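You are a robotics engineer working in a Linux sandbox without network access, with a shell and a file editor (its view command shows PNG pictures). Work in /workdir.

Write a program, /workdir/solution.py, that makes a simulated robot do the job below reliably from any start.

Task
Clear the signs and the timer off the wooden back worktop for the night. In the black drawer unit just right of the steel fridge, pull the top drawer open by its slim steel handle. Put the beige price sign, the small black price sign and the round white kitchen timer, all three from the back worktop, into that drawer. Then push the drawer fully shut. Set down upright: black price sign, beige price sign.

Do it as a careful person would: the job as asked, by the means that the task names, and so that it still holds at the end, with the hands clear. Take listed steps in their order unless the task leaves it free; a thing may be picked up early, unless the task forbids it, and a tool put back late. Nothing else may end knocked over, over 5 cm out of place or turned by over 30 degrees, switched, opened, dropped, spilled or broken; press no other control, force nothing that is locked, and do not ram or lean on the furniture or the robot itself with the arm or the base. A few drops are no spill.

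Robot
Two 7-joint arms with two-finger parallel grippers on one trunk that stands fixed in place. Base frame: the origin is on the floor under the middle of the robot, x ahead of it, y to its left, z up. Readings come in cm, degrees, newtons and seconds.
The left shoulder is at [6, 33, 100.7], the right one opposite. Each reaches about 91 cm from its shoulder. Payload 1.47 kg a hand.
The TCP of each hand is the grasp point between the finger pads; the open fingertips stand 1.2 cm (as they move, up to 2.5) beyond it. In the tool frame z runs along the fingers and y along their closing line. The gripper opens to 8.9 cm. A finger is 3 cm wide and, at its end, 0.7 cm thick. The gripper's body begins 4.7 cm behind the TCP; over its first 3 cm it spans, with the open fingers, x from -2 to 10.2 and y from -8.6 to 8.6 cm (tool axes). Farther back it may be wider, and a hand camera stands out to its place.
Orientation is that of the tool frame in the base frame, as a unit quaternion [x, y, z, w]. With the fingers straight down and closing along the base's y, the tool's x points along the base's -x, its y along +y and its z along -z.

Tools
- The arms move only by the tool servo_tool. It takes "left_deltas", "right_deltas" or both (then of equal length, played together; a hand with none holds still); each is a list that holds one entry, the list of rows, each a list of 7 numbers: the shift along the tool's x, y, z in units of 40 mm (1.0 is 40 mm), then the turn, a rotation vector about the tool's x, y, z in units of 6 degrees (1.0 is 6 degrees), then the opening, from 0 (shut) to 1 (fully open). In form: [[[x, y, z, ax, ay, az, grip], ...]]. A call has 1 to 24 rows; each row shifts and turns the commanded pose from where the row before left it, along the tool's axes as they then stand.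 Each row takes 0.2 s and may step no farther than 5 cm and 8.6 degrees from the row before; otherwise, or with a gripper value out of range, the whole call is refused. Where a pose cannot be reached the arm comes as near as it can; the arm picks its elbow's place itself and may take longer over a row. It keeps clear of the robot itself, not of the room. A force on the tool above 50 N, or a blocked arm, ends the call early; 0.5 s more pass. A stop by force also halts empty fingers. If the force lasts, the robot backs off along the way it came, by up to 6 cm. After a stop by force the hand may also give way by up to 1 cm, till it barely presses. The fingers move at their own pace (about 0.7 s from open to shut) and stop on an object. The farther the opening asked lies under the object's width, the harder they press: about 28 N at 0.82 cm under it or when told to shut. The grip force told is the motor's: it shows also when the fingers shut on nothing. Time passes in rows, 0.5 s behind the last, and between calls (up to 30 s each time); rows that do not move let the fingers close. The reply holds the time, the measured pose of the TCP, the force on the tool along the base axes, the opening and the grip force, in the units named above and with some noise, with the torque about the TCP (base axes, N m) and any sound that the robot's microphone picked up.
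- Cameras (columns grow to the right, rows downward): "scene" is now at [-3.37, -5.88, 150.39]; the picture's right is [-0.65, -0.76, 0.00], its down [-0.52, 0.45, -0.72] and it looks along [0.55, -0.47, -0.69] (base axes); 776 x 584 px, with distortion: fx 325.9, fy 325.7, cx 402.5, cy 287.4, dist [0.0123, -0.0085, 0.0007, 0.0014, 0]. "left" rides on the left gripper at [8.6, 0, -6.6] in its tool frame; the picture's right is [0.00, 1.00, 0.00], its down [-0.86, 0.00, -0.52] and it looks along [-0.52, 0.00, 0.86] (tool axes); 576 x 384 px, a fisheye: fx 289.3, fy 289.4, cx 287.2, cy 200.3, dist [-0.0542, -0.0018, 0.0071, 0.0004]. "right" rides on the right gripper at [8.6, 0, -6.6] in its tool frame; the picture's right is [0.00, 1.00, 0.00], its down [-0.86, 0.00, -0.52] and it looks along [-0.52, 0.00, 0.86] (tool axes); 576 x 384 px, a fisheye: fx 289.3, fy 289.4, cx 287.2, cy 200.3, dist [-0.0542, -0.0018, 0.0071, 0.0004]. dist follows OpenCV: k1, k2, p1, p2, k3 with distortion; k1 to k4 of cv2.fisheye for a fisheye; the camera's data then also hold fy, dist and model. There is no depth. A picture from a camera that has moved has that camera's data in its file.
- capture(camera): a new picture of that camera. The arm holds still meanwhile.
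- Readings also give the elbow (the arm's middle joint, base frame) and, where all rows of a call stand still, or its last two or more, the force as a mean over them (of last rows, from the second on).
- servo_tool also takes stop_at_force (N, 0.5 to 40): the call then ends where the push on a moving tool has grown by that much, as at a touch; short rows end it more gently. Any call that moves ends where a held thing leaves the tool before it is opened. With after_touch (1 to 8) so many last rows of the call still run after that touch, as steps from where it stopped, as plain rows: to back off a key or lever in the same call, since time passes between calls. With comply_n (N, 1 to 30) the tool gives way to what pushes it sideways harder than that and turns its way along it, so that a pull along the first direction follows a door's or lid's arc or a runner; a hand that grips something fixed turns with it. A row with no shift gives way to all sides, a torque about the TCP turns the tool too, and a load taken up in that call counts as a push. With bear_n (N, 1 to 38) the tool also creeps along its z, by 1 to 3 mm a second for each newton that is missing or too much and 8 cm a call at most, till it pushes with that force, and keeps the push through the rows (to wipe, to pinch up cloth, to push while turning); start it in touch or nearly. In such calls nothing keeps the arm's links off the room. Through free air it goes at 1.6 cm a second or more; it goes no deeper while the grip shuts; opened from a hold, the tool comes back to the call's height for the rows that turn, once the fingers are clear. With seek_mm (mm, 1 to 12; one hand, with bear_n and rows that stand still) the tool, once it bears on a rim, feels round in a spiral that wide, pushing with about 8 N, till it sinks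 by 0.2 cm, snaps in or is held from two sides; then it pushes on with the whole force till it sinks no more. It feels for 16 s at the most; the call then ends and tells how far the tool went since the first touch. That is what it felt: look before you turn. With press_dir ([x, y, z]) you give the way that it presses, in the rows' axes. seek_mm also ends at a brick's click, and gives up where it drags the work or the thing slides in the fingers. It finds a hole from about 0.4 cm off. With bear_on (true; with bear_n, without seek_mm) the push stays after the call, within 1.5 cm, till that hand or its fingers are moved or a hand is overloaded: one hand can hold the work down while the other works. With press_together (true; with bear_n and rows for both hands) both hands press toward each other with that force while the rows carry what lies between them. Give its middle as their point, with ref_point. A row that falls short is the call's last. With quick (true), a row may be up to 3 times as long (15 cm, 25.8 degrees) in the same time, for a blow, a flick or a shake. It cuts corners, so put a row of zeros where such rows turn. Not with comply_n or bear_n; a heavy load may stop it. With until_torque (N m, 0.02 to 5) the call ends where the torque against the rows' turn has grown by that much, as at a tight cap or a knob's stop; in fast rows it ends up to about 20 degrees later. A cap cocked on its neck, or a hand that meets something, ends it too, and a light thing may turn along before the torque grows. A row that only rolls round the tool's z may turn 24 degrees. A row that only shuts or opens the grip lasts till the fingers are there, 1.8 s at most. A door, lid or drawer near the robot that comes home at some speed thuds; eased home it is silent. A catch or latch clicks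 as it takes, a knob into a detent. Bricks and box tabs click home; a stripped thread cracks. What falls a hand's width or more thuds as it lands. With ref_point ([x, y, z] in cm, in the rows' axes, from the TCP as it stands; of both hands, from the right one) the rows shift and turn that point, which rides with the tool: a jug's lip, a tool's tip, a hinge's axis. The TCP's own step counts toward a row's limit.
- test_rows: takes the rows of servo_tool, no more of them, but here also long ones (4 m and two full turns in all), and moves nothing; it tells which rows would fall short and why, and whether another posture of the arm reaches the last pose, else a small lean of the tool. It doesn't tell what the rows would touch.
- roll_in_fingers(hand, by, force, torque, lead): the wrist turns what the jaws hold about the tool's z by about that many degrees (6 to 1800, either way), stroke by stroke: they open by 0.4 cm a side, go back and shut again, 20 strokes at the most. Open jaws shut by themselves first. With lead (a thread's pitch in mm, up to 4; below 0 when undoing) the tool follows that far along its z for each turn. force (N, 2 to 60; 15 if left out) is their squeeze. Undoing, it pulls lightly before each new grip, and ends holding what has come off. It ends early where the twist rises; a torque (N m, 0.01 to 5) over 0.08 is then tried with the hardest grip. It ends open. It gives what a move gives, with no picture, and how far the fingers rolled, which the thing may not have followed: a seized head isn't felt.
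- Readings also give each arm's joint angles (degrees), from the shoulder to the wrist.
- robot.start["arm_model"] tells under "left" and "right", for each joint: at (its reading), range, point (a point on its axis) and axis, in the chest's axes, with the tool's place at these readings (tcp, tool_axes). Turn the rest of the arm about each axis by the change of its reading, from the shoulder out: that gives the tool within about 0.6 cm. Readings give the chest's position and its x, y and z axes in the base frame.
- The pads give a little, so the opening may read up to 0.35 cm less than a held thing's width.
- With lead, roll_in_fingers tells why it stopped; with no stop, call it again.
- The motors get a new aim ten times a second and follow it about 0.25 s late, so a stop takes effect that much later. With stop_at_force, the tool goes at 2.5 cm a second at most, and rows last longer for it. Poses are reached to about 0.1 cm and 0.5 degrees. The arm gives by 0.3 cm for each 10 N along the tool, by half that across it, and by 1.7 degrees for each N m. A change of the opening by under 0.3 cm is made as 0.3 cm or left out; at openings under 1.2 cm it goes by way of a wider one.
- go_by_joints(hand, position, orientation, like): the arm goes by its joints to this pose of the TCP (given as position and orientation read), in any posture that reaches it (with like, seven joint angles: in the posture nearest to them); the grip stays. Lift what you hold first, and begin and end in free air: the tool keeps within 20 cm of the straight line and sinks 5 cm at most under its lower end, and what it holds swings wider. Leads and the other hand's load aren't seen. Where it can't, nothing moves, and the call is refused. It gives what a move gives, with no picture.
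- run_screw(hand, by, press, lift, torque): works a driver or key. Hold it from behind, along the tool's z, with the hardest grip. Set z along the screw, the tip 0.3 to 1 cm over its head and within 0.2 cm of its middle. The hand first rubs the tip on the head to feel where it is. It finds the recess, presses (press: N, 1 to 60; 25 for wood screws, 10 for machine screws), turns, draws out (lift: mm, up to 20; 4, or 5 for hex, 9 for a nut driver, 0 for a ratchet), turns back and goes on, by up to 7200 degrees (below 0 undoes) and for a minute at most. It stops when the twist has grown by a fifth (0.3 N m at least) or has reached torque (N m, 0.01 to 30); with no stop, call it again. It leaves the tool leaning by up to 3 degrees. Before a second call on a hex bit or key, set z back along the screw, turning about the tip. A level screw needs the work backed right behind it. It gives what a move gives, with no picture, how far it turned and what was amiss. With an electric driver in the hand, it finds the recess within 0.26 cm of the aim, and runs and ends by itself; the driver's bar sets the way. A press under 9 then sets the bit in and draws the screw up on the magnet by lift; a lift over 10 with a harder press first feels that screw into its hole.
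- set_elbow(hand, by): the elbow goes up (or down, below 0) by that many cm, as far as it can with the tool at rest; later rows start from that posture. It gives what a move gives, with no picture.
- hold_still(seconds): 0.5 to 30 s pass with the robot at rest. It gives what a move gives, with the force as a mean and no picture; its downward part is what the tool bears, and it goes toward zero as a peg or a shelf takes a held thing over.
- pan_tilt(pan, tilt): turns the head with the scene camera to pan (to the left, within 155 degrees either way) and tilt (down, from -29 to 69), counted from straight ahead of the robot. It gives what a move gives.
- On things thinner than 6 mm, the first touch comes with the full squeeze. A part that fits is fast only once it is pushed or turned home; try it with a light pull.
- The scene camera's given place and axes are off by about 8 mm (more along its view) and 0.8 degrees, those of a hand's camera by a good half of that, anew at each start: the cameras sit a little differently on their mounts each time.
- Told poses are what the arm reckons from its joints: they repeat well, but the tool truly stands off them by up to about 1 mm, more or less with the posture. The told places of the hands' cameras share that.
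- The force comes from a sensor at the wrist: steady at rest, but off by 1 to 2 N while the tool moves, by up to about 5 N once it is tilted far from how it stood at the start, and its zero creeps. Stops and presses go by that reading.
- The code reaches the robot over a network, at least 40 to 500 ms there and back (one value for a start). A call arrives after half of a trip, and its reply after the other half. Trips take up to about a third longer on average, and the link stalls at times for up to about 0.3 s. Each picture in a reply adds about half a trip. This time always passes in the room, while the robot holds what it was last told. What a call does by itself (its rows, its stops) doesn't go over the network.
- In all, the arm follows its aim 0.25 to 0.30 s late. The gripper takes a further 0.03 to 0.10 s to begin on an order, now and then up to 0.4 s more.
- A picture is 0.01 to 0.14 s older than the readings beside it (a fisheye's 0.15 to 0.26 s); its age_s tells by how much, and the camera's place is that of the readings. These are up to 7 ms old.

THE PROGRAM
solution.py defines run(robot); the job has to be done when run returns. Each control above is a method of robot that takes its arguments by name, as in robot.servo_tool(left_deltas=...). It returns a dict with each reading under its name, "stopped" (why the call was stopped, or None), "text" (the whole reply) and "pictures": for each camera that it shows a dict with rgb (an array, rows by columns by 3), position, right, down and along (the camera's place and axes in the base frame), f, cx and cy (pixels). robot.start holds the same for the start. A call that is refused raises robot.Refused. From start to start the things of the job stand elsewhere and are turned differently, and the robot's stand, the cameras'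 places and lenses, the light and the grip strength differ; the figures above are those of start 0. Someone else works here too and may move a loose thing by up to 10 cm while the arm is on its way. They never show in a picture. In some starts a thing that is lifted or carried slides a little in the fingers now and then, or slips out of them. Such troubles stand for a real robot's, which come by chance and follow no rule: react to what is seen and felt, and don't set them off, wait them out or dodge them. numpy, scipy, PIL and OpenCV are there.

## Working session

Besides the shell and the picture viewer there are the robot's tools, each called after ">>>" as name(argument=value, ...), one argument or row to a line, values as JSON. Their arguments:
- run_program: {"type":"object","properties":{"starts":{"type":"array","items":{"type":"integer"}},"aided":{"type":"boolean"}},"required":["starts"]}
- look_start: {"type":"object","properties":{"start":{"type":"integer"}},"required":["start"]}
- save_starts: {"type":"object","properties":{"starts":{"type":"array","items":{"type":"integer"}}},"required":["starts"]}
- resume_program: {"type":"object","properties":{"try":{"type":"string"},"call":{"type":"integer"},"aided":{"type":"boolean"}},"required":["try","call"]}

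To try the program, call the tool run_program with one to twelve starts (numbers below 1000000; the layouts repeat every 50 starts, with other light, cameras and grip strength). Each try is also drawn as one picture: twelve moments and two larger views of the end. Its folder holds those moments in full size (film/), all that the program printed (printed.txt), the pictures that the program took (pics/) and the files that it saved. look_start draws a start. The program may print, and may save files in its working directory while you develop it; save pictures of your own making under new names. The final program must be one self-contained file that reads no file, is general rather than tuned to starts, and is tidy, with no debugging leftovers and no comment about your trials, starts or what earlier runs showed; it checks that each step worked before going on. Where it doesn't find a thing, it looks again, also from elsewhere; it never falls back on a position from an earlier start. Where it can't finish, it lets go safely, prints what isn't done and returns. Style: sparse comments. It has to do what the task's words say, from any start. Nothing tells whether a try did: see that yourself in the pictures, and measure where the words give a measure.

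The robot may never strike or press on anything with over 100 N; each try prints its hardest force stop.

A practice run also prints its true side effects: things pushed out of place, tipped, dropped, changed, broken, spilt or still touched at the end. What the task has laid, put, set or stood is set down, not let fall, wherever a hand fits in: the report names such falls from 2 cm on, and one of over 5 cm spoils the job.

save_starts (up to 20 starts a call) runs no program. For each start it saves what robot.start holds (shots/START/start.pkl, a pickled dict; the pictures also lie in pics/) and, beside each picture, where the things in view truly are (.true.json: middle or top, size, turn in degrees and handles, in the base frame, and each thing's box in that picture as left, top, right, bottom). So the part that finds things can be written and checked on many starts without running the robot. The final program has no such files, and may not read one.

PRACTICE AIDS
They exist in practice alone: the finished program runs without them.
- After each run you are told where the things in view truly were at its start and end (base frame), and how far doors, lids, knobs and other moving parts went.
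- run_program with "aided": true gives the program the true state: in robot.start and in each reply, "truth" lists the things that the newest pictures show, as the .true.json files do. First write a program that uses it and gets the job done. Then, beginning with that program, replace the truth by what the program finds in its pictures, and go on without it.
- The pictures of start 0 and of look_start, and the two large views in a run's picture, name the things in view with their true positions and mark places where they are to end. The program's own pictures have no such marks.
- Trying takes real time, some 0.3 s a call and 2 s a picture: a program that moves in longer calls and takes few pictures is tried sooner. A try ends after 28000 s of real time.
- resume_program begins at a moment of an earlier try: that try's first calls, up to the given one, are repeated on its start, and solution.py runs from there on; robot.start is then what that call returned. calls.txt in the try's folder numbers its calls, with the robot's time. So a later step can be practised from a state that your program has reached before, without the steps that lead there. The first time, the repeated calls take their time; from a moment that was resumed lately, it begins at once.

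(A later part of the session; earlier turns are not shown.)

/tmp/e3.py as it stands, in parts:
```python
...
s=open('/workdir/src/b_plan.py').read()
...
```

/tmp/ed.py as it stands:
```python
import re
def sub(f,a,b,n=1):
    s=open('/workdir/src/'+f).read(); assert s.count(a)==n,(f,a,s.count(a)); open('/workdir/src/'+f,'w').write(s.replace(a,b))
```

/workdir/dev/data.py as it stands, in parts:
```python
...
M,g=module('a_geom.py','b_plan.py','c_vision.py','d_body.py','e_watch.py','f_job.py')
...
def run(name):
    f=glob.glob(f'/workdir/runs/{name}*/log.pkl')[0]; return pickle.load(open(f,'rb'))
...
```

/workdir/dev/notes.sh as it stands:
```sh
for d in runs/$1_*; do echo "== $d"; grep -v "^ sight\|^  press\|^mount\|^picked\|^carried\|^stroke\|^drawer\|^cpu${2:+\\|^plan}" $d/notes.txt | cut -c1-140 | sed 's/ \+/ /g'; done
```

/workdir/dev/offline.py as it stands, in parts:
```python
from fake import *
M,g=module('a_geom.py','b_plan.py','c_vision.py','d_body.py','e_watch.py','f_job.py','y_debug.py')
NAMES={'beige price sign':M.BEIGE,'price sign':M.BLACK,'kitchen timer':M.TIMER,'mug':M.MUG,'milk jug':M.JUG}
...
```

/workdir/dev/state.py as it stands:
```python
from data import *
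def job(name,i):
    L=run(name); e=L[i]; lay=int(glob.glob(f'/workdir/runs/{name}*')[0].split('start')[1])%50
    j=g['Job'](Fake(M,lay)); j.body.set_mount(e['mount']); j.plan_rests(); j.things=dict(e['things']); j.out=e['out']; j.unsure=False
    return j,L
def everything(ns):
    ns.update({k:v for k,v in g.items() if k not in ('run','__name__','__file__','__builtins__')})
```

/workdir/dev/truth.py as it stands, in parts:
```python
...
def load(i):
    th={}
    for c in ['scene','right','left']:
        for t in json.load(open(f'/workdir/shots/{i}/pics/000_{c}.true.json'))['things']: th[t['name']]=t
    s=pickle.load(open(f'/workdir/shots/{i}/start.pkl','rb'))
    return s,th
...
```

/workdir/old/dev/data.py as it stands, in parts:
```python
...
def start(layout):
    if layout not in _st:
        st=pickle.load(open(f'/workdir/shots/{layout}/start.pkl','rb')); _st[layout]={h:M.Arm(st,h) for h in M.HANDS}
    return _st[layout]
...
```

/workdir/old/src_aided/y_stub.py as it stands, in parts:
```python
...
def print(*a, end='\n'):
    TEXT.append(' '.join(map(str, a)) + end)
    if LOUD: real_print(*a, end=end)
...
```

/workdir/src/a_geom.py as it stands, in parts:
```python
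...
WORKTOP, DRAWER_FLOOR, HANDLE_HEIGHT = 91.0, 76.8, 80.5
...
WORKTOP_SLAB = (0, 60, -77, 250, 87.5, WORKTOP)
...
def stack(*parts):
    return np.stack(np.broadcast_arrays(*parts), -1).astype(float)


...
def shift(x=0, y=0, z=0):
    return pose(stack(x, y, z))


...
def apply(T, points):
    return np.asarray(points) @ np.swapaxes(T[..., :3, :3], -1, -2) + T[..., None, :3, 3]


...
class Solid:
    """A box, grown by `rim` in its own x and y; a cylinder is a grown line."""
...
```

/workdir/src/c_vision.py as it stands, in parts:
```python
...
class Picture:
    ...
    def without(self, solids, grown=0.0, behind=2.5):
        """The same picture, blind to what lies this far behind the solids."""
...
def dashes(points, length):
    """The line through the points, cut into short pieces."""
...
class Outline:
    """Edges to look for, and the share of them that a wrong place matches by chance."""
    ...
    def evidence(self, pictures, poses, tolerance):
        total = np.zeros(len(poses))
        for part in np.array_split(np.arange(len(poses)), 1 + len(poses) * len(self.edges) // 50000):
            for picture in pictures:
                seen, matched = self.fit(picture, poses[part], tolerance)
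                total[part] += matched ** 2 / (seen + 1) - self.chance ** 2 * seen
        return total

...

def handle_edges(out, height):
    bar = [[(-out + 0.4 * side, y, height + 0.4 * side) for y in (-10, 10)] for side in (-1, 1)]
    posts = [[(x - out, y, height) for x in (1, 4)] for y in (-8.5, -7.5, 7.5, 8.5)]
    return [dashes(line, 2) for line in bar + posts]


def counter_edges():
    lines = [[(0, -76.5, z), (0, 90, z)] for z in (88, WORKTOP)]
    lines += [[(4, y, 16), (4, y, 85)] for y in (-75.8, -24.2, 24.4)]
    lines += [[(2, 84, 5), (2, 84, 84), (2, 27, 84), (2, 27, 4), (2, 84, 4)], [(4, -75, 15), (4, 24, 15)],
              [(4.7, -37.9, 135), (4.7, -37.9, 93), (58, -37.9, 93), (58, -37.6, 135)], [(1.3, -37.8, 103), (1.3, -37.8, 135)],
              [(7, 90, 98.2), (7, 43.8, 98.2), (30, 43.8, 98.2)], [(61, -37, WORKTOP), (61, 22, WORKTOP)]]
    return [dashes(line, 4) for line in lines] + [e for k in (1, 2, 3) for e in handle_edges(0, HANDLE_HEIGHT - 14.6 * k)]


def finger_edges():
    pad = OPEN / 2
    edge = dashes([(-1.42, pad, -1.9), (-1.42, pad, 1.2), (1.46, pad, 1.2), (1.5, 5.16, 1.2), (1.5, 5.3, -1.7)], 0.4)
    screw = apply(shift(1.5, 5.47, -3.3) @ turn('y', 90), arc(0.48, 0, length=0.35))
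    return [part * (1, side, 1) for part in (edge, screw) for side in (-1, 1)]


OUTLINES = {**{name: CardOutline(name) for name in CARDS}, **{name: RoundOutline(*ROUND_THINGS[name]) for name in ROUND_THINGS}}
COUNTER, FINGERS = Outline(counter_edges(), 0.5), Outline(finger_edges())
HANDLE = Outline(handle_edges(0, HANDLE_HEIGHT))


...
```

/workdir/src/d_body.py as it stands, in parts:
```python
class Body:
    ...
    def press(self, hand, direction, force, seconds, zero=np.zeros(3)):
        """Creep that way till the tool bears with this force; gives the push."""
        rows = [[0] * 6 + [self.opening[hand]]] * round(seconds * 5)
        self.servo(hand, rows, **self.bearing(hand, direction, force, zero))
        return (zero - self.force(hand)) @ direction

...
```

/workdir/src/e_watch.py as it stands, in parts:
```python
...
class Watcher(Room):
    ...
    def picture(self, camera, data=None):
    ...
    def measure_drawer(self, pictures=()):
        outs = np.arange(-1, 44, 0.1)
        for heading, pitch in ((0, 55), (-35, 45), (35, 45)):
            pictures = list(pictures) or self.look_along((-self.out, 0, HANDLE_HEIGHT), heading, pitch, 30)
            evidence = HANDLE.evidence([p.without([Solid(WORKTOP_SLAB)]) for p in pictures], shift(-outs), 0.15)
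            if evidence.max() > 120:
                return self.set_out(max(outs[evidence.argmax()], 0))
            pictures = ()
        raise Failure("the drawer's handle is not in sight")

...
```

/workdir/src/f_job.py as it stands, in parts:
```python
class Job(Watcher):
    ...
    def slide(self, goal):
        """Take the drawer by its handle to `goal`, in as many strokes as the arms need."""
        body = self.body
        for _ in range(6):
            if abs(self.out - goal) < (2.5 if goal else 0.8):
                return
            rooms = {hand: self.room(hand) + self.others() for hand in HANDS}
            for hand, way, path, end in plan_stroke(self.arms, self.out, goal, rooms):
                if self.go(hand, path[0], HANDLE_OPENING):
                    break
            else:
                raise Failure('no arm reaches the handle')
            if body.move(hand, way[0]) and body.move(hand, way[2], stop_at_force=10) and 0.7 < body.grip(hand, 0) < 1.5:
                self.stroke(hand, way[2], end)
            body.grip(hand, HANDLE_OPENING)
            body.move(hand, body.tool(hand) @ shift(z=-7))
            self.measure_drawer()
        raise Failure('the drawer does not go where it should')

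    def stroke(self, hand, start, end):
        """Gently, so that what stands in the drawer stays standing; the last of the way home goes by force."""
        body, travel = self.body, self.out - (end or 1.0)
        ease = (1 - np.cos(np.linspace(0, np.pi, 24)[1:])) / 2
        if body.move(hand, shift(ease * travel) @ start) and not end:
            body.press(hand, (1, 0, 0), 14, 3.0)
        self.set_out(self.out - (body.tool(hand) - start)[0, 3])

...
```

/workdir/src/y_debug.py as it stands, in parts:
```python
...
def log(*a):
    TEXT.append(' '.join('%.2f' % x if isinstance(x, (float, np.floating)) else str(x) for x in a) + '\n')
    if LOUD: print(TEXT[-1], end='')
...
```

```bash
cd /tmp; python3 - <<'E'
from ed import sub
sub('c_vision.py','''def handle_edges(out, height):
    bar = [[(-out + 0.4 * side, y, height + 0.4 * side) for y in (-10, 10)] for side in (-1, 1)]
    posts = [[(x - out, y, height) for x in (1, 4)] for y in (-8.5, -7.5, 7.5, 8.5)]
    return [dashes(line, 2) for line in bar + posts]
''','''def handle_edges(height):
    bar = [[(0.4 * side, y, height + 0.4 * side) for y in (-10, 10)] for side in (-1, 1)]
    posts = [[(x, y, height) for x in (1, 4)] for y in (-8.5, -7.5, 7.5, 8.5)]
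    return [dashes(line, 2) for line in bar + posts]


def drawer_edges():
    front = [stack(4, (-24.3, -24.3, 24.3, 24.3), (72, 87.2, 87.2, 72)), stack(5.8, (-24, 24), 87.1)]
    return [dashes(line, 2) for line in front] + handle_edges(HANDLE_HEIGHT)
''')
sub('c_vision.py','handle_edges(0, HANDLE_HEIGHT - 14.6 * k)','handle_edges(HANDLE_HEIGHT - 14.6 * k)')
sub('c_vision.py','''COUNTER, FINGERS = Outline(counter_edges(), 0.5), Outline(finger_edges())
HANDLE = Outline(handle_edges(0, HANDLE_HEIGHT))
''','''COUNTER, DRAWER, FINGERS = Outline(counter_edges(), 0.5), Outline(drawer_edges()), Outline(finger_edges())
''')
sub('e_watch.py','''        outs = np.arange(-1, 44, 0.1)
''','''        outs = np.arange(-1, 44, 0.1)
        likely = np.clip(1.25 - np.abs(outs - self.out) / 12, 0.6, 1)
''')
sub('e_watch.py','''evidence = HANDLE.evidence([p.without([Solid(WORKTOP_SLAB)]) for p in pictures], shift(-outs), 0.15)
            if evidence.max() > 120:''','''evidence = likely * DRAWER.evidence([p.without([Solid(WORKTOP_SLAB)]) for p in pictures], shift(-outs), 0.15)
            if evidence.max() > 170:''')
E
cat > /tmp/t.py <<'E'
import sys,re; sys.path[:0]=['/workdir/dev']
from state import *
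everything(globals())
items=pickle.load(open('/tmp/drawers.pkl','rb'))
outs=np.arange(-1,44,0.1)
lik=lambda o: np.clip(1.25 - np.abs(outs - o) / 12, 0.6, 1)
R=[]
for n,i,m,t,e in items:
    P=picture(e).without([Solid(WORKTOP_SLAB)]); del e['P']
    a=DRAWER.evidence([P],shift(-outs),0.15); near=np.abs(outs-t)<2; ev=a*lik(e['out'])
    wrong=[abs(outs[(a*lik(o)).argmax()]-t)>1.5 for o in np.arange(0,30,2.)]
    R.append((t,ev[near].max()/ev[~near].max(),outs[~near][ev[~near].argmax()],np.mean(wrong)))
R=np.array(R); print(R[np.argsort(np.abs(R[:,1]))[:5]].round(2)); print('wrong prior', R[R[:,0]>1,3].mean(), R[R[:,0]<1,3].mean())
for f in sorted(glob.glob('/workdir/runs/032_*/log.pkl'))[:8]:
    L=pickle.load(open(f,'rb')); ps=[picture(L[i],L[-1]['mount']).without([Solid(WORKTOP_SLAB)]) for i in range(3,10)]
    ev=DRAWER.evidence(ps,shift(-outs),0.15)*lik(0); near=np.abs(outs-3)<1.5
    print(outs[ev.argmax()].round(1),ev.max().round(),ev[~near].max().round(),end=' | ')
E
python3 /tmp/t.py
```

```text
[[ 0.   0.9  3.3  1. ]
 [ 0.   0.9  3.4  1. ]
 [ 0.   1.1  3.7  0.3]
 [ 0.   1.1  3.8  0.3]
 [-0.   1.1  3.2  0.3]]
wrong prior 0.0 0.13978494623655915
3.0 876.0 93.0 | 3.2 1225.0 235.0 | 2.8 860.0 166.0 | 3.2 867.0 239.0 | 2.9 832.0 156.0 | 3.2 1121.0 151.0 | 3.0 1296.0 176.0 | 3.0 1041.0 227.0 | 
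```

```bash
cd /tmp; sed -i 's/without(\[Solid(WORKTOP_SLAB)\])/without([Solid(WORKTOP_SLAB)],1.0,0)/g' t.py; python3 t.py
```

```text
[[ 0.   2.   6.5  0.1]
 [ 0.   2.   6.6  0.1]
 [ 0.   2.   6.7  0.1]
 [ 0.   2.5  6.2  0. ]
 [-0.   2.6  6.6  0. ]]
wrong prior 0.0 0.012903225806451613
3.1 598.0 93.0 | 2.8 880.0 208.0 | 3.1 918.0 31.0 | 3.4 606.0 179.0 | 3.2 724.0 130.0 | 3.3 881.0 111.0 | 3.0 995.0 162.0 | 3.1 951.0 174.0 | 
```

```bash
cd /tmp; python3 - <<'E'
from ed import sub
sub('e_watch.py','''            evidence = likely * DRAWER.evidence([p.without([Solid(WORKTOP_SLAB)]) for p in pictures], shift(-outs), 0.15)
''','''            masked = [picture.without([Solid(WORKTOP_SLAB)], 1.0, 0) for picture in pictures]
            evidence = likely * DRAWER.evidence(masked, shift(-outs), 0.15)
''')
E
cat > /tmp/t.py <<'E'
import sys,re; sys.path[:0]=['/workdir/dev']
from state import *
everything(globals())
items=pickle.load(open('/tmp/drawers.pkl','rb'))
outs=np.arange(-1,44,0.1)
R=[]
for n,i,m,t,e in items:
    if t>6: continue
    P=picture(e).without([Solid(WORKTOP_SLAB)],1.0,0); del e['P']
    a=DRAWER.evidence([P],shift(-outs),0.15); R.append((t,a.max(),outs[a.argmax()]-t))
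R=np.array(R); print(R[np.argsort(R[:,1])[:8]].T, np.abs(R[:,2]).max(), np.abs(R[R[:,0]<1,2]).max())
E
python3 /tmp/t.py; cd /workdir; grep -n "HANDLE\b" src/*.py dev/*.py | head
```

```text
[[  4.6   0.    0.    0.   -0.    0.    0.    0. ]
 [149.3 192.  231.  246.5 249.9 255.8 274.  288.6]
 [ -0.1  -0.   -0.2   0.3   0.1  -0.1  -0.   -0.1]] 0.8699999999999983 0.3999999999999997
```

```bash
cd /tmp; python3 - <<'E'
from ed import sub
sub('e_watch.py','evidence.max() > 170','evidence.max() > 140')
sub('f_job.py','''        for _ in range(6):
            if abs(self.out - goal) < (2.5 if goal else 0.8):
''','''        for _ in range(7):
            if abs(self.out - goal) < (2.5 if goal else 0.6):
''')
sub('f_job.py','''        body, travel = self.body, self.out - (end or 1.0)
''','''        body, travel = self.body, self.out - (end or min(self.out, 1.0))
''')
sub('f_job.py','''            body.press(hand, (1, 0, 0), 14, 3.0)
''','''            body.press(hand, (1, 0, 0), 14 if travel > 1.5 else 32, 3.0)
''')
E
cd /workdir; dev/build.sh a_geom.py b_plan.py c_vision.py d_body.py e_watch.py f_job.py y_debug.py; python3 dev/offline.py 3 2>&1 | tail -5 | cut -c1-200
```

```text
1765 /workdir/solution.py
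  plan timer right 2.55 8.90 pitch 60.00 [0. 0.] 5.13 [ -9.5 -10.   76.8 150. ] cpu 1
  plan beige sign right 0.50 4.60 pitch 78.00 [0. 0.] 0.30 [-11.5  12.5  76.8 150. ] cpu 1
  plan black sign right 1.43 4.60 pitch 74.00 [0. 0.] 1.45 [-13.5  -2.5  76.8  30. ] cpu 1
  plan timer right 2.53 8.90 pitch 60.00 [0. 0.] 1.86 [-11.5 -12.5  76.8 105. ] cpu 1
  done 13 s; sim 301 calls 161 short 0 face [0.48, 0.49, 0.52]
```

>>> run_program(
  starts=[112,113,114,115,116,117,118,119,120,121,122,123],
  aided=true,
)

```text
start 112: the program ran to its end; ended at 491 s after 208 calls; force stops 0; side effects: none; picture: runs/033_start112/film.png
truly, at the start (base frame, cm): top right back counter drawer middle [78.5, 9.0, 78.8], slid to 3.0 (shut 0.0, open 47.5); kitchen timer middle [74.8, -13.9, 92.7], turned -35.0 degrees; price sign middle [74.6, 17.0, 93.9], turned -106.0 degrees; beige price sign middle [74.7, -2.0, 95.0], turned -147.0 degrees; oven door middle [60.1, -46.0, 122.9], turned to 0.0 degrees (shut 0.0, open 88.0)
truly, at the end (base frame, cm): top right back counter drawer middle [81.5, 9.0, 78.8], slid to 0.0 (shut 0.0, open 47.5); kitchen timer middle [80.6, 16.5, 78.5], turned -34.0 degrees; price sign middle [74.0, 21.6, 79.6], turned -90.0 degrees; beige price sign middle [74.1, -2.0, 80.8], turned -45.0 degrees; oven stop key middle [60.2, -34.3, 153.0], slid to -0.0 (shut 0.0, open 0.2); oven time dial middle [59.1, -34.3, 147.5], turned to 0.0 degrees (shut 0.0, open 180.0); oven start key middle [60.2, -57.7, 153.0], slid to -0.0 (shut 0.0, open 0.2); right espresso machine steam knob middle [65.6, 55.5, 129.2], turned to 0.0 degrees (shut 0.0, open 90.0); oven door middle [60.1, -46.0, 122.9], turned to 0.0 degrees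 (shut 0.0, open 88.0)
truly, parts that move: top right back counter drawer slides from 0 (shut) to 475 (open) mm: 30 at the start, -0 to 285 on the way, 0 at the end; oven door turns from 0 (shut) to 88 (open) degrees: 0 at the start, 0 to 0 on the way, 0 at the end; right espresso machine steam knob turns from 0 (shut) to 90 (open) degrees: 0 at the start, 0 to 0 on the way, 0 at the end; dial turns from 0 (shut) to 355 (open) degrees: 0 at the start, 0 to 0 on the way, 0 at the end; coffee grinder speed dial turns from 0 (shut) to 120 (open) degrees: 0 at the start, 0 to 0 on the way, 0 at the end; right espresso machine brew knob turns from 0 (shut) to 60 (open) degrees: 0 at the start, 0 to 0 on the way, 0 at the end; oven power switch turns from -9 (shut) to 9 (open) degrees: 9 at the start, 9 to 9 on the way, 9 at the end; second right back counter drawer slides from 0 (shut) to 475 (open) mm: 0 at the start, 0 to 0 on the way, 0 at the end
Done.

start 113: the program ran to its end; ended at 490 s after 203 calls; force stops 0; side effects: none; picture: runs/033_start113/film.png
truly, at the start (base frame, cm): top right back counter drawer middle [83.5, 19.0, 78.8], slid to 3.0 (shut 0.0, open 47.5); kitchen timer middle [65.4, -1.9, 92.7], turned -108.0 degrees; price sign middle [67.8, 13.4, 93.9], turned 172.0 degrees; beige price sign middle [85.9, 1.3, 95.0], turned -128.0 degrees; dial middle [65.4, -1.9, 95.8], turned to 0.0 degrees (shut 0.0, open 355.0); oven door middle [65.1, -36.0, 122.9], turned to 0.0 degrees (shut 0.0, open 88.0)
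truly, at the end (base frame, cm): top right back counter drawer middle [86.5, 19.0, 78.8], slid to 0.0 (shut 0.0, open 47.5); kitchen timer middle [79.1, 6.5, 78.5], turned -168.0 degrees; price sign middle [76.3, 15.8, 79.6], turned -120.0 degrees; beige price sign middle [79.1, 28.8, 80.8], turned -89.0 degrees; oven stop key middle [65.2, -24.3, 153.0], slid to -0.0 (shut 0.0, open 0.2); oven time dial middle [64.1, -24.3, 147.5], turned to 0.0 degrees (shut 0.0, open 180.0); oven start key middle [65.2, -47.7, 153.0], slid to -0.0 (shut 0.0, open 0.2); oven door middle [65.1, -36.0, 122.9], turned to 0.0 degrees (shut 0.0, open 88.0)
truly, parts that move: top right back counter drawer slides from 0 (shut) to 475 (open) mm: 30 at the start, -0 to 286.2 on the way, 0 at the end; dial turns from 0 (shut) to 355 (open) degrees: 0 at the start, 0 to 0 on the way, 0 at the end; oven door turns from 0 (shut) to 88 (open) degrees: 0 at the start, 0 to 0 on the way, 0 at the end; right espresso machine steam knob turns from 0 (shut) to 90 (open) degrees: 0 at the start, 0 to 0 on the way, 0 at the end; oven power switch turns from -9 (shut) to 9 (open) degrees: 9 at the start, 9 to 9 on the way, 9 at the end; second right back counter drawer slides from 0 (shut) to 475 (open) mm: 0 at the start, 0 to 0 on the way, 0 at the end; third right back counter drawer slides from 0 (shut) to 475 (open) mm: 0 at the start, 0 to 0 on the way, 0 at the end; oven stop key slides from 0 (shut) to 2 (open) mm: -0 at the start, -0 to -0 on the way, -0 at the end
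Done.

start 114: the program ran to its end; ended at 469 s after 191 calls; force stops 0; side effects: none; picture: runs/033_start114/film.png
truly, at the start (base frame, cm): top right back counter drawer middle [78.5, 9.0, 78.8], slid to 3.0 (shut 0.0, open 47.5); kitchen timer middle [72.9, -4.8, 92.7], turned -176.0 degrees; price sign middle [68.2, 15.9, 93.9], turned -126.0 degrees; beige price sign middle [75.4, 16.8, 95.0], turned 93.0 degrees; dial middle [72.9, -4.8, 95.8], turned to 0.0 degrees (shut 0.0, open 355.0); oven door middle [60.1, -46.0, 122.9], turned to 0.0 degrees (shut 0.0, open 88.0)
truly, at the end (base frame, cm): top right back counter drawer middle [81.5, 9.0, 78.8], slid to -0.0 (shut 0.0, open 47.5); kitchen timer middle [75.9, 19.1, 78.5], turned -175.0 degrees; beige price sign middle [74.7, -1.6, 80.8], turned -14.0 degrees; oven stop key middle [60.2, -34.3, 153.0], slid to -0.0 (shut 0.0, open 0.2); oven time dial middle [59.1, -34.3, 147.5], turned to 0.0 degrees (shut 0.0, open 180.0); oven start key middle [60.2, -57.7, 153.0], slid to -0.0 (shut 0.0, open 0.2); right espresso machine steam knob middle [65.6, 55.5, 129.2], turned to 0.0 degrees (shut 0.0, open 90.0); oven door middle [60.1, -46.0, 122.9], turned to 0.0 degrees (shut 0.0, open 88.0)
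truly, parts that move: top right back counter drawer slides from 0 (shut) to 475 (open) mm: 30 at the start, -0 to 288.1 on the way, -0 at the end; dial turns from 0 (shut) to 355 (open) degrees: 0 at the start, 0 to 0 on the way, 0 at the end; oven door turns from 0 (shut) to 88 (open) degrees: 0 at the start, 0 to 0 on the way, 0 at the end; coffee grinder speed dial turns from 0 (shut) to 120 (open) degrees: 0 at the start, 0 to 0 on the way, 0 at the end; right espresso machine brew knob turns from 0 (shut) to 60 (open) degrees: 0 at the start, 0 to 0 on the way, 0 at the end; right espresso machine steam knob turns from 0 (shut) to 90 (open) degrees: 0 at the start, 0 to 0 on the way, 0 at the end; oven power switch turns from -9 (shut) to 9 (open) degrees: 9 at the start, 9 to 9 on the way, 9 at the end; second right back counter drawer slides from 0 (shut) to 475 (open) mm: 0 at the start, 0 to 0 on the way, 0 at the end
Done.

start 115: the program ran to its end; ended at 438 s after 182 calls; force stops 0; side effects: none; picture: runs/033_start115/film.png
truly, at the start (base frame, cm): top right back counter drawer middle [83.5, 19.0, 78.8], slid to 3.0 (shut 0.0, open 47.5); kitchen timer middle [85.7, 5.3, 92.7], turned -68.0 degrees; price sign middle [64.4, 20.0, 93.9], turned -52.0 degrees; beige price sign middle [70.7, 8.7, 95.0], turned -41.0 degrees
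truly, at the end (base frame, cm): top right back counter drawer middle [86.5, 19.0, 78.8], slid to 0.0 (shut 0.0, open 47.5); kitchen timer middle [77.9, 11.4, 78.5], turned -174.0 degrees; price sign middle [77.2, 31.1, 79.6], turned -105.0 degrees; beige price sign middle [90.2, 21.3, 80.8], turned -60.0 degrees; oven stop key middle [65.2, -24.3, 153.0], slid to -0.0 (shut 0.0, open 0.2); oven time dial middle [64.1, -24.3, 147.5], turned to 0.0 degrees (shut 0.0, open 180.0); oven start key middle [65.2, -47.7, 153.0], slid to -0.0 (shut 0.0, open 0.2); oven door middle [65.1, -36.0, 122.9], turned to 0.0 degrees (shut 0.0, open 88.0)
truly, parts that move: top right back counter drawer slides from 0 (shut) to 475 (open) mm: 30 at the start, -0 to 281 on the way, 0 at the end; dial turns from 0 (shut) to 355 (open) degrees: 0 at the start, 0 to 0.2 on the way, 0.2 at the end; oven door turns from 0 (shut) to 88 (open) degrees: 0 at the start, 0 to 0 on the way, 0 at the end; right espresso machine steam knob turns from 0 (shut) to 90 (open) degrees: 0 at the start, 0 to 0 on the way, 0 at the end; coffee grinder speed dial turns from 0 (shut) to 120 (open) degrees: 0 at the start, 0 to 0 on the way, 0 at the end; right espresso machine brew knob turns from 0 (shut) to 60 (open) degrees: 0 at the start, 0 to 0 on the way, 0 at the end; oven power switch turns from -9 (shut) to 9 (open) degrees: 9 at the start, 9 to 9 on the way, 9 at the end; second right back counter drawer slides from 0 (shut) to 475 (open) mm: 0 at the start, 0 to 0 on the way, 0 at the end
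Done.

start 116: the program ran to its end; ended at 419 s after 195 calls; force stops 0; side effects: none; picture: runs/033_start116/film.png
truly, at the start (base frame, cm): top right back counter drawer middle [78.6, 14.0, 78.8], slid to 3.0 (shut 0.0, open 47.5); kitchen timer middle [72.2, -14.3, 92.7], turned -41.0 degrees; price sign middle [70.2, -5.1, 93.9], turned -15.0 degrees; beige price sign middle [87.8, 5.5, 95.0], turned 1.0 degrees; oven door middle [60.1, -41.0, 122.9], turned to 0.0 degrees (shut 0.0, open 88.0); dial middle [72.2, -14.3, 95.8], turned to 0.0 degrees (shut 0.0, open 355.0); mug middle [72.0, 24.7, 95.7], turned -70.0 degrees
truly, at the end (base frame, cm): top right back counter drawer middle [81.6, 14.0, 78.8], slid to -0.0 (shut 0.0, open 47.5); kitchen timer middle [76.3, 1.2, 78.5], turned -41.0 degrees; price sign middle [75.4, 12.2, 79.6], turned 45.0 degrees; beige price sign middle [72.5, 23.2, 80.8], turned 105.0 degrees; oven stop key middle [60.2, -29.3, 153.0], slid to -0.0 (shut 0.0, open 0.2); oven time dial middle [59.1, -29.3, 147.5], turned to 0.0 degrees (shut 0.0, open 180.0); oven start key middle [60.2, -52.7, 153.0], slid to -0.0 (shut 0.0, open 0.2); oven door middle [60.1, -41.0, 122.9], turned to 0.0 degrees (shut 0.0, open 88.0); right espresso machine steam knob middle [65.6, 60.5, 129.2], turned to 0.0 degrees (shut 0.0, open 90.0)
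truly, parts that move: top right back counter drawer slides from 0 (shut) to 475 (open) mm: 30 at the start, -0 to 287 on the way, -0 at the end; oven door turns from 0 (shut) to 88 (open) degrees: 0 at the start, 0 to 0 on the way, 0 at the end; dial turns from 0 (shut) to 355 (open) degrees: 0 at the start, 0 to 0 on the way, 0 at the end; coffee grinder speed dial turns from 0 (shut) to 120 (open) degrees: 0 at the start, 0 to 0 on the way, 0 at the end; right espresso machine steam knob turns from 0 (shut) to 90 (open) degrees: 0 at the start, 0 to 0 on the way, 0 at the end; oven power switch turns from -9 (shut) to 9 (open) degrees: 9 at the start, 9 to 9 on the way, 9 at the end; second right back counter drawer slides from 0 (shut) to 475 (open) mm: 0 at the start, 0 to 0 on the way, 0 at the end; third right back counter drawer slides from 0 (shut) to 475 (open) mm: 0 at the start, 0 to 0 on the way, 0 at the end
Done.

start 117: the program ran to its end; ended at 519 s after 229 calls; force stops 0; side effects: none; picture: runs/033_start117/film.png
truly, at the start (base frame, cm): top right back counter drawer middle [73.9, 23.0, 78.8], slid to 3.0 (shut 0.0, open 47.5); kitchen timer middle [66.9, 6.4, 92.7], turned -149.0 degrees; price sign middle [57.3, 12.7, 93.9], turned 174.0 degrees; beige price sign middle [90.7, 9.5, 95.0], turned -77.0 degrees; milk jug middle [53.7, 31.1, 96.0], turned -45.0 degrees; mug middle [63.6, 24.1, 95.7], turned -25.0 degrees; dial middle [66.9, 6.4, 95.8], turned to 0.0 degrees (shut 0.0, open 355.0)
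truly, at the end (base frame, cm): top right back counter drawer middle [76.0, 25.2, 78.8], slid to -0.0 (shut 0.0, open 47.5)
truly, parts that move: top right back counter drawer slides from 0 (shut) to 475 (open) mm: 30 at the start, -0 to 284.6 on the way, -0 at the end; dial turns from 0 (shut) to 355 (open) degrees: 0 at the start, 0 to 0 on the way, 0 at the end; coffee grinder speed dial turns from 0 (shut) to 120 (open) degrees: 0 at the start, 0 to 0 on the way, 0 at the end; right espresso machine brew knob turns from 0 (shut) to 60 (open) degrees: 0 at the start, 0 to 0 on the way, 0 at the end; right espresso machine steam knob turns from 0 (shut) to 90 (open) degrees: 0 at the start, 0 to 0 on the way, 0 at the end; left espresso machine brew knob turns from 0 (shut) to 60 (open) degrees: 0 at the start, 0 to 0 on the way, 0 at the end; oven door turns from 0 (shut) to 88 (open) degrees: 0 at the start, 0 to 0 on the way, 0 at the end; oven power switch turns from -9 (shut) to 9 (open) degrees: 9 at the start, 9 to 9 on the way, 9 at the end
Done.

start 118: the program ran to its end; ended at 430 s after 187 calls; force stops 0; side effects: none; picture: runs/033_start118/film.png
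truly, at the start (base frame, cm): top right back counter drawer middle [78.5, -16.0, 78.8], slid to 3.0 (shut 0.0, open 47.5); kitchen timer middle [66.9, -24.0, 92.7], turned -54.0 degrees; price sign middle [60.8, -4.4, 93.9], turned -22.0 degrees; beige price sign middle [81.9, -48.3, 95.0], turned -9.0 degrees; right espresso machine steam knob middle [65.6, 30.5, 129.2], turned to 0.0 degrees (shut 0.0, open 90.0); milk jug middle [70.0, 4.5, 96.0], turned -90.0 degrees; mug middle [72.0, -7.5, 95.7], turned -70.0 degrees
truly, at the end (base frame, cm): top right back counter drawer middle [81.5, -16.0, 78.8], slid to -0.0 (shut 0.0, open 47.5); oven stop key middle [60.2, -59.3, 153.0], slid to -0.0 (shut 0.0, open 0.2); oven time dial middle [59.1, -59.3, 147.5], turned to 0.0 degrees (shut 0.0, open 180.0); oven start key middle [60.2, -82.7, 153.0], slid to -0.0 (shut 0.0, open 0.2); right espresso machine steam knob middle [65.6, 30.5, 129.2], turned to 0.0 degrees (shut 0.0, open 90.0); right espresso machine brew knob middle [65.6, 49.0, 128.6], turned to 0.0 degrees (shut 0.0, open 60.0)
truly, parts that move: top right back counter drawer slides from 0 (shut) to 475 (open) mm: 30 at the start, -0 to 288.6 on the way, -0 at the end; right espresso machine steam knob turns from 0 (shut) to 90 (open) degrees: 0 at the start, 0 to 0 on the way, 0 at the end; dial turns from 0 (shut) to 355 (open) degrees: 0 at the start, 0 to 0.1 on the way, 0.1 at the end; right espresso machine brew knob turns from 0 (shut) to 60 (open) degrees: 0 at the start, 0 to 0 on the way, 0 at the end; oven door turns from 0 (shut) to 88 (open) degrees: 0 at the start, 0 to 0 on the way, 0 at the end; second right back counter drawer slides from 0 (shut) to 475 (open) mm: 0 at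 the start, 0 to 0 on the way, 0 at the end; third right back counter drawer slides from 0 (shut) to 475 (open) mm: 0 at the start, 0 to 0 on the way, 0 at the end; oven stop key slides from 0 (shut) to 2 (open) mm: -0 at the start, -0 to -0 on the way, -0 at the end
Done.

start 119: the program ran to its end; ended at 402 s after 189 calls; force stops 0; side effects: none; picture: runs/033_start119/film.png
truly, at the start (base frame, cm): top right back counter drawer middle [69.0, -42.1, 78.8], slid to 3.0 (shut 0.0, open 47.5); kitchen timer middle [54.7, -64.8, 92.7], turned -25.0 degrees; price sign middle [76.3, -35.8, 93.9], turned 73.0 degrees; beige price sign middle [44.0, -51.9, 95.0], turned -83.0 degrees; oven door middle [17.0, -67.9, 122.9], turned to 0.0 degrees (shut 0.0, open 88.0); dial middle [54.7, -64.8, 95.8], turned to 0.0 degrees (shut 0.0, open 355.0)
truly, at the end (base frame, cm): top right back counter drawer middle [71.1, -44.2, 78.8], slid to 0.0 (shut 0.0, open 47.5)
truly, parts that move: top right back counter drawer slides from 0 (shut) to 475 (open) mm: 30 at the start, -0 to 281.5 on the way, 0 at the end; oven door turns from 0 (shut) to 88 (open) degrees: 0 at the start, 0 to 0 on the way, 0 at the end; dial turns from 0 (shut) to 355 (open) degrees: 0 at the start, 0 to 0.1 on the way, 0.1 at the end; right espresso machine brew knob turns from 0 (shut) to 60 (open) degrees: 0 at the start, 0 to 0 on the way, 0 at the end; second right back counter drawer slides from 0 (shut) to 475 (open) mm: 0 at the start, 0 to 0 on the way, 0 at the end; third right back counter drawer slides from 0 (shut) to 475 (open) mm: 0 at the start, 0 to 0 on the way, 0 at the end; oven power switch turns from -9 (shut) to 9 (open) degrees: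 9 at the start, 9 to 9 on the way, 9 at the end; coffee grinder speed dial turns from 0 (shut) to 120 (open) degrees: 0 at the start, 0 to 0 on the way, 0 at the end
Done.

start 120: the program ran to its end; ended at 448 s after 198 calls; force stops 0; side effects: none; picture: runs/033_start120/film.png
truly, at the start (base frame, cm): top right back counter drawer middle [78.6, 14.0, 78.8], slid to 3.0 (shut 0.0, open 47.5); kitchen timer middle [84.1, 6.2, 92.7], turned -65.0 degrees; price sign middle [59.5, 12.3, 93.9], turned 55.0 degrees; beige price sign middle [62.1, -0.1, 95.0], turned 149.0 degrees; oven door middle [60.1, -41.0, 122.9], turned to 0.0 degrees (shut 0.0, open 88.0); mug middle [72.0, 32.4, 95.7], turned -70.0 degrees; milk jug middle [70.0, 44.4, 96.0], turned -90.0 degrees
truly, at the end (base frame, cm): top right back counter drawer middle [81.6, 14.0, 78.8], slid to 0.0 (shut 0.0, open 47.5); kitchen timer middle [74.5, 26.7, 78.5], turned 73.0 degrees; price sign middle [79.5, 12.3, 79.6], turned 45.0 degrees; beige price sign middle [77.6, 2.4, 80.8], turned 150.0 degrees; oven stop key middle [60.2, -29.3, 153.0], slid to -0.0 (shut 0.0, open 0.2); oven time dial middle [59.1, -29.3, 147.5], turned to 0.0 degrees (shut 0.0, open 180.0); oven start key middle [60.2, -52.7, 153.0], slid to -0.0 (shut 0.0, open 0.2); oven door middle [60.1, -41.0, 122.9], turned to 0.0 degrees (shut 0.0, open 88.0); right espresso machine steam knob middle [65.6, 60.5, 129.2], turned to 0.0 degrees (shut 0.0, open 90.0)
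truly, parts that move: top right back counter drawer slides from 0 (shut) to 475 (open) mm: 30 at the start, -0 to 288.3 on the way, 0 at the end; oven door turns from 0 (shut) to 88 (open) degrees: 0 at the start, 0 to 0 on the way, 0 at the end; dial turns from 0 (shut) to 355 (open) degrees: 0 at the start, 0 to 0 on the way, 0 at the end; coffee grinder speed dial turns from 0 (shut) to 120 (open) degrees: 0 at the start, 0 to 0 on the way, 0 at the end; right espresso machine steam knob turns from 0 (shut) to 90 (open) degrees: 0 at the start, 0 to 0 on the way, 0 at the end; second right back counter drawer slides from 0 (shut) to 475 (open) mm: 0 at the start, 0 to 0 on the way, 0 at the end; third right back counter drawer slides from 0 (shut) to 475 (open) mm: 0 at the start, 0 to 0 on the way, 0 at the end; oven power switch turns from -9 (shut) to 9 (open) degrees: 9 at the start, 9 to 9 on the way, 9 at the end
Done.

start 121: the program ran to its end; ended at 475 s after 196 calls; force stops 0; side effects: timer was dropped, not set down; picture: runs/033_start121/film.png
truly, at the start (base frame, cm): top right back counter drawer middle [73.5, 9.0, 78.8], slid to 3.0 (shut 0.0, open 47.5); kitchen timer middle [67.6, -10.2, 92.7], turned -125.0 degrees; price sign middle [75.9, 6.8, 93.9], turned -134.0 degrees; beige price sign middle [57.5, 11.3, 95.0], turned 149.0 degrees; oven door middle [55.1, -46.0, 122.9], turned to 0.0 degrees (shut 0.0, open 88.0); dial middle [67.6, -10.2, 95.8], turned to 0.0 degrees (shut 0.0, open 355.0)
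truly, at the end (base frame, cm): top right back counter drawer middle [76.5, 9.0, 78.8], slid to 0.0 (shut 0.0, open 47.5); beige price sign middle [68.4, 21.1, 80.8], turned 135.0 degrees; oven stop key middle [55.2, -34.3, 153.0], slid to -0.0 (shut 0.0, open 0.2); oven time dial middle [54.1, -34.3, 147.5], turned to 0.0 degrees (shut 0.0, open 180.0); oven start key middle [55.2, -57.7, 153.0], slid to -0.0 (shut 0.0, open 0.2); right espresso machine steam knob middle [60.6, 55.5, 129.2], turned to 0.0 degrees (shut 0.0, open 90.0); oven door middle [55.1, -46.0, 122.9], turned to 0.0 degrees (shut 0.0, open 88.0)
truly, parts that move: top right back counter drawer slides from 0 (shut) to 475 (open) mm: 30 at the start, -0 to 286.5 on the way, 0 at the end; oven door turns from 0 (shut) to 88 (open) degrees: 0 at the start, 0 to 0 on the way, 0 at the end; dial turns from 0 (shut) to 355 (open) degrees: 0 at the start, 0 to 0.3 on the way, 0.3 at the end; right espresso machine steam knob turns from 0 (shut) to 90 (open) degrees: 0 at the start, 0 to 0 on the way, 0 at the end; right espresso machine brew knob turns from 0 (shut) to 60 (open) degrees: 0 at the start, 0 to 0 on the way, 0 at the end; coffee grinder speed dial turns from 0 (shut) to 120 (open) degrees: 0 at the start, 0 to 0 on the way, 0 at the end; oven power switch turns from -9 (shut) to 9 (open) degrees: 9 at the start, 9 to 9 on the way, 9 at the end; second right back counter drawer slides from 0 (shut) to 475 (open) mm: 0 at the start, 0 to 0 on the way, 0 at the end
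Done.

start 122: the program ran to its end; ended at 426 s after 197 calls; force stops 0; side effects: none; picture: runs/033_start122/film.png
truly, at the start (base frame, cm): top right back counter drawer middle [65.4, -38.6, 78.8], slid to 3.0 (shut 0.0, open 47.5); kitchen timer middle [63.9, -49.3, 92.7], turned -59.0 degrees; price sign middle [58.6, -21.5, 93.9], turned -126.0 degrees; beige price sign middle [43.1, -48.4, 95.0], turned -144.0 degrees; dial middle [63.9, -49.3, 95.8], turned to 0.0 degrees (shut 0.0, open 355.0); oven door middle [13.5, -64.4, 122.9], turned to 0.0 degrees (shut 0.0, open 88.0); bag of sugar middle [73.6, -63.6, 97.9], turned -135.0 degrees
truly, at the end (base frame, cm): top right back counter drawer middle [67.6, -40.7, 78.8], slid to 0.0 (shut 0.0, open 47.5)
truly, parts that move: top right back counter drawer slides from 0 (shut) to 475 (open) mm: 30 at the start, -0 to 228.4 on the way, 0 at the end; dial turns from 0 (shut) to 355 (open) degrees: 0 at the start, 0 to 0 on the way, 0 at the end; oven door turns from 0 (shut) to 88 (open) degrees: 0 at the start, 0 to 0 on the way, 0 at the end; right espresso machine steam knob turns from 0 (shut) to 90 (open) degrees: 0 at the start, 0 to 0 on the way, 0 at the end; right espresso machine brew knob turns from 0 (shut) to 60 (open) degrees: 0 at the start, 0 to 0 on the way, 0 at the end; second right back counter drawer slides from 0 (shut) to 475 (open) mm: 0 at the start, 0 to 0 on the way, 0 at the end; third right back counter drawer slides from 0 (shut) to 475 (open) mm: 0 at the start, 0 to 0 on the way, 0 at the end
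Done.

start 123: the program ran to its end; ended at 485 s after 220 calls; force stops 0; side effects: none; picture: runs/033_start123/film.png
truly, at the start (base frame, cm): top right back counter drawer middle [63.5, -1.0, 78.8], slid to 3.0 (shut 0.0, open 47.5); kitchen timer middle [67.7, -35.1, 92.7], turned -162.0 degrees; price sign middle [44.2, 3.0, 93.9], turned 59.0 degrees; beige price sign middle [52.4, -35.5, 95.0], turned -165.0 degrees; oven door middle [45.1, -56.0, 122.9], turned to 0.0 degrees (shut 0.0, open 88.0); mug middle [57.0, 7.4, 95.7], turned -70.0 degrees; milk jug middle [55.0, 19.4, 96.0], turned -90.0 degrees
truly, at the end (base frame, cm): top right back counter drawer middle [66.5, -1.0, 78.8], slid to -0.0 (shut 0.0, open 47.5); kitchen timer middle [59.1, -15.4, 78.5], turned -132.0 degrees; price sign middle [58.1, -5.8, 79.6], turned 75.0 degrees; beige price sign middle [55.4, 8.9, 80.8], turned -105.0 degrees; oven start key middle [45.2, -67.7, 153.0], slid to -0.0 (shut 0.0, open 0.2); oven time dial middle [44.1, -44.3, 147.5], turned to 0.0 degrees (shut 0.0, open 180.0); oven door middle [45.1, -56.0, 122.9], turned to 0.0 degrees (shut 0.0, open 88.0)
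truly, parts that move: top right back counter drawer slides from 0 (shut) to 475 (open) mm: 30 at the start, -0 to 260.9 on the way, -0 at the end; oven door turns from 0 (shut) to 88 (open) degrees: 0 at the start, 0 to 0 on the way, 0 at the end; dial turns from 0 (shut) to 355 (open) degrees: 0 at the start, 0 to 0 on the way, 0 at the end; right espresso machine steam knob turns from 0 (shut) to 90 (open) degrees: 0 at the start, 0 to 0 on the way, 0 at the end; right espresso machine brew knob turns from 0 (shut) to 60 (open) degrees: 0 at the start, 0 to 0 on the way, 0 at the end; second right back counter drawer slides from 0 (shut) to 475 (open) mm: 0 at the start, 0 to 0 on the way, 0 at the end; third right back counter drawer slides from 0 (shut) to 475 (open) mm: 0 at the start, 0 to 0 on the way, 0 at the end; oven power switch turns from -9 (shut) to 9 (open) degrees: 9 at the start, 9 to 9 on the way, 9 at the end
Done.
```

```bash
cd /workdir; dev/notes.sh 033 x
```

```text
== runs/033_start112
== runs/033_start113
== runs/033_start114
== runs/033_start115
WRONG beige sign true [-0.2 2.5 80.8] -60.00 mine [-6.9 3.5 80.8] [ -8.5 2.6 76.8 -61.9] 
STRAYS {'beige sign'} 16
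STRAYS {'beige sign'} 17
== runs/033_start116
SWING left 332.60 [ 5. -2. 1. 127. 6. 79. -37.] [ -25. 1. -5. 126. 42. 85. -136.] [ 5. 2. -34. 125. 43. 86. -136
SWING left 332.60 [ 35. -5. 7. 129. -29. 73. 62.] [ -25. 1. -5. 126. 42. 85. -136.] [ 5. 2. -34. 125. 43. 86. -136
SWING left 334.00 [ 5. 2. -34. 125. 43. 86. -136.] [ -25. 1. -5. 126. 42. 85. -136.] [ 5. 2. -34. 125. 43. 8
SWING left 335.40 [ 5. 2. -34. 125. 43. 86. -136.] [ -25. 1. -5. 126. 42. 85. -136.] [ 5. 2. -34. 125. 43. 8
NO WAY left [ 5. 2. -34. 125. 43. 86. -136.] [ -25. 1. -5. 126. 42. 85. -136.]
== runs/033_start117
== runs/033_start118
== runs/033_start119
== runs/033_start120
STOP left 276.40 [11.8 -7.6 97.5] [] stopped in row 11 (left hand): the held thing left the tool; the commanded pose is now the measured one
LOST timer [12.5 -7.9 91. 0. ] 
== runs/033_start121
STOP right 333.50 [ -5.3 -10.2 97.1] [] stopped in row 10 (right hand): the held thing left the tool; the commanded pose is now the measure
LOST timer [ -5.1 -10.1 76.8 18.1] 
== runs/033_start122
== runs/033_start123
```

```bash
cd /workdir; for r in 033_start121 032_start103 032_start108 032_start100 033_start120; do echo == $r; awk '/^plan timer/{n++} n>=2' runs/$r/notes.txt | head -12 | cut -c1-260 | sed 's/ \+/ /g'; done; grep -n "" runs/033_start121/calls.txt | awk '$2>315 && $2<350' | cut -d: -f2 | tr '\n' ';'
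```

```text
== 033_start121
plan timer right 1.47 8.90 pitch 80.00 [0. 0.] 0.80 [-11.1 -10. 76.8 30. ] cpu 1
picked timer 6.19 t 324.60
STOP right 333.50 [ -5.3 -10.2 97.1] [] stopped in row 10 (right hand): the held thing left the tool; the commanded pose is now the measured one
LOST timer [ -5.1 -10.1 76.8 18.1] 
 sight timer [24] [-16.8 -16.6 76.8 -0. ] [118, 53]
 sight timer [24, 25] [-16.8 -16.6 76.8 -0. ] [308, 53]
 sight beige sign [26] [-10.6 12.9 76.8 134.2] [347, 80, 77, 74, 62]
 sight beige sign [26, 27] [-10.7 12.8 76.8 135.3] [399, 70, 70, 45, 44]
 sight black sign [28] [-15. 2.4 76.8 -74.6] [182, 97, 65, 63, 41]
 sight black sign [28, 29] [-15.1 2.3 76.8 -74.6] [312, 108, 75, 73, 37]
stroke left 5.00 1.15
drawer 5.00 pic 30 t 427.70
== 032_start103
plan timer right 2.55 8.90 pitch 50.00 [0. 0.] 1.59 [-7.4 12.5 76.8 60. ] cpu 1
picked timer 6.16 t 293.60
STOP right 304.90 [-7.3 10.6 97.5] [] stopped in row 19 (right hand): the held thing left the tool; the commanded pose is now the measured one
LOST timer [-6.8 11.2 76.8 58.8] 
 sight timer [24] [-6.4 9.4 76.8 -0. ] [150, 59]
 sight timer [24, 25] [-6.2 9.3 76.8 -0. ] [254, 31]
 sight beige sign [26] [-11.2 -9.9 76.8 149.5] [257, 91, 91, 54, 49]
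 sight beige sign [26, 27] [-11.4 -10.1 76.8 150.8] [257, 88, 69, 58, 29]
 sight black sign [28] [-9.5 -2.6 76.8 73.7] [226, 58, 56, 43, 43]
 sight black sign [28, 29] [-9.5 -2.6 76.8 73.8] [389, 59, 50, 41, 35]
stroke right 10.08 1.15
drawer 9.80 pic 30 t 383.60
== 032_start108
plan timer right 2.91 8.90 pitch 40.00 [0. 0.] 1.42 [ 4.5 17. 91. -0. ] cpu 1
picked timer 6.20 t 480.90
 press 4.20 [ 3.5 17.1 96.8] 6.16
carried timer [ 4.5 16.9 91. -0.1] 
 sight timer [30] [ 4.3 17.1 91. -0. ] [248, 69]
 sight timer [30, 31] [ 4.2 17.1 91. -0. ] [502, 60]
plan timer left 1.31 8.90 pitch 90.00 [0. 0.] 1.25 [-11.4 -2.5 76.8 45. ] cpu 2
picked timer 6.20 t 536.30
STOP left 548.60 [-11.3 -2.5 94.2] ['stop_at_force'] stopped in row 2 (left hand): the held thing left the tool; the commanded pose is now the measured one
 press 1.90 [-11.3 -2.5 91.8] 0.00
LOST timer [-11.3 -2.5 76.8 45.1] 
 sight timer [33] [-9.7 -2. 76.8 -0. ] [134, 75]
== 032_start100
plan timer right 2.14 8.90 pitch 60.00 [0. 0.] 0.64 [-12.6 -12.5 76.8 -15. ] cpu 2
picked timer 6.16 t 289.30
STOP right 303.80 [-12.2 -11.9 87.6] ['stop_at_force'] stopped in row 5 (right hand): the held thing left the tool; the commanded pose is now the measured one
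 press 7.60 [-12.2 -11.9 85.8] 0.00
carried timer [-12.6 -12.4 76.8 -14.8] 
 sight timer [24] [-12.3 -12.2 76.8 -0. ] [140, 50]
 sight timer [24, 25] [-12.3 -12.3 76.8 -0. ] [267, 26]
 sight beige sign [26] [ -8.5 12.7 76.8 164.1] [265, 100, 98, 59, 54]
 sight beige sign [26, 27] [ -8.5 12.6 76.8 164.3] [323, 72, 59, 57, 50]
 sight black sign [28] [-12.6 5.9 76.8 165.9] [279, 96, 93, 85, 77]
 sight black sign [28, 29] [-12.5 5.9 76.8 165. ] [353, 99, 87, 77, 59]
stroke right 4.97 1.15
== 033_start120
plan timer left 2.19 8.90 pitch 50.00 [0. 0.] 2.39 [-9.2 12.5 76.8 90. ] cpu 2
picked timer 6.10 t 271.60
STOP left 276.40 [11.8 -7.6 97.5] [] stopped in row 11 (left hand): the held thing left the tool; the commanded pose is now the measured one
LOST timer [12.5 -7.9 91. 0. ] 
 sight timer [24] [17.4 -9.5 91. -0. ] [205, 52]
 sight timer [24, 25] [17. -9.3 91. -0. ] [296, 41]
plan timer left 1.70 8.90 pitch 70.00 [0. 0.] 1.81 [-11.2 12.5 76.8 105. ] cpu 2
picked timer 6.14 t 310.60
 press 0.20 [-11.2 12.1 81.3] 6.14
 press 4.40 [-11.2 12. 80.7] 6.14
carried timer [-11.2 12.4 76.8 105.1] 
 sight timer [27] [-11.2 12.8 76.8 -0. ] [178, 59]
127 316.6 s go_by_joints;128 318.4 s servo_tool;129 318.7 s capture;130 322.6 s servo_tool;131 324.6 s servo_tool;132 326.6 s servo_tool;133 330.6 s servo_tool;134 333.5 s servo_tool;135 334.5 s servo_tool;136 336.4 s servo_tool;137 338.7 s go_by_joints;138 340.8 s go_by_joints;139 342.4 s servo_tool;140 342.8 s capture;141 346.4 s go_by_joints;142 348.9 s go_by_joints;
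```

```bash
cd /workdir; grep -l -i "resume" -r dev old src 2>/dev/null | head; ls old; cat runs/033_start121/printed.txt; python3 - <<'E'
import sys; sys.path[:0]=['/workdir/dev']
from data import *
L=run('033_start121')
for i in (21,22,23,24): print(i,L[i]['t'],[(M.apply(L[-1]['mount'],[t['centre']])[0],t.get('yaw'),t.get('tilt')) for t in L[i]['truth'] if t['name']=='kitchen timer'])
import pickle; s=pickle.load(open('/workdir/shots/21/start.pkl','rb')); print(s.keys())
E
ls runs/033_start121/film runs/033_start121/pics | tr '\n' ' ' | cut -c1-900
```

```text
old/x_top.py
old/x_exp.py
old/src_aided/x_top.py
old/src_aided/x_exp.py
dev
src_029
src_aided
x_exp.py
x_swing.py
x_top.py
y_stub.py
Done.
21 302.0 [(array([ 15.7, -19.9,  92.7]), -125.0, 0)]
22 308.0 [(array([ 15.7, -19.9,  92.7]), -125.0, 0)]
23 318.4 [(array([ 15.7, -19.9,  92.7]), -125.0, 0)]
24 342.4 [(array([-16.9, -16.5,  78.5]), 150.0, 0)]
dict_keys(['stopped', 'text', 'time_s', 'left_position', 'left_orientation', 'left_wrist_force', 'left_torque', 'left_grip_width', 'left_gripper_force', 'left_joint angles', 'left_elbow', 'right_position', 'right_orientation', 'right_wrist_force', 'right_torque', 'right_grip_width', 'right_gripper_force', 'right_joint angles', 'right_elbow', 'chest position', 'chest axes', 'head pan, tilt', 'pictures', 'arm_model'])
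runs/033_start121/film: 00_0s.png 01_28s.png 02_47s.png 03_77s.png 04_105s.png 05_139s.png 06_171s.png 07_214s.png 08_271s.png 09_336s.png 10_396s.png 11_475s.png  runs/033_start121/pics: 000_left.json 000_left.png 000_right.json 000_right.png 000_scene.json 000_scene.png 004_right.json 004_right.png 010_left.json 010_left.png 012_left.json 012_left.png 017_right.json 017_right.png 023_left.json 023_left.png 028_right.json 028_right.png 035_left.json 035_left.png 055_right.json 055_right.png 064_right.json 064_right.png 070_left.json 070_left.png 079_right.json 079_right.png 097_left.json 097_left.png 104_right.json 104_right.png 109_right.json 109_right.png 115_left.json 115_left.png 123_right.json 123_right.png 142_left.json 142_left.png 149_right.json 149_right.png 154_right.json 154_right.png 157_right.json 157_right.png 162_right.json 162_right.png 174_right.json 174_right.png 180_l
```

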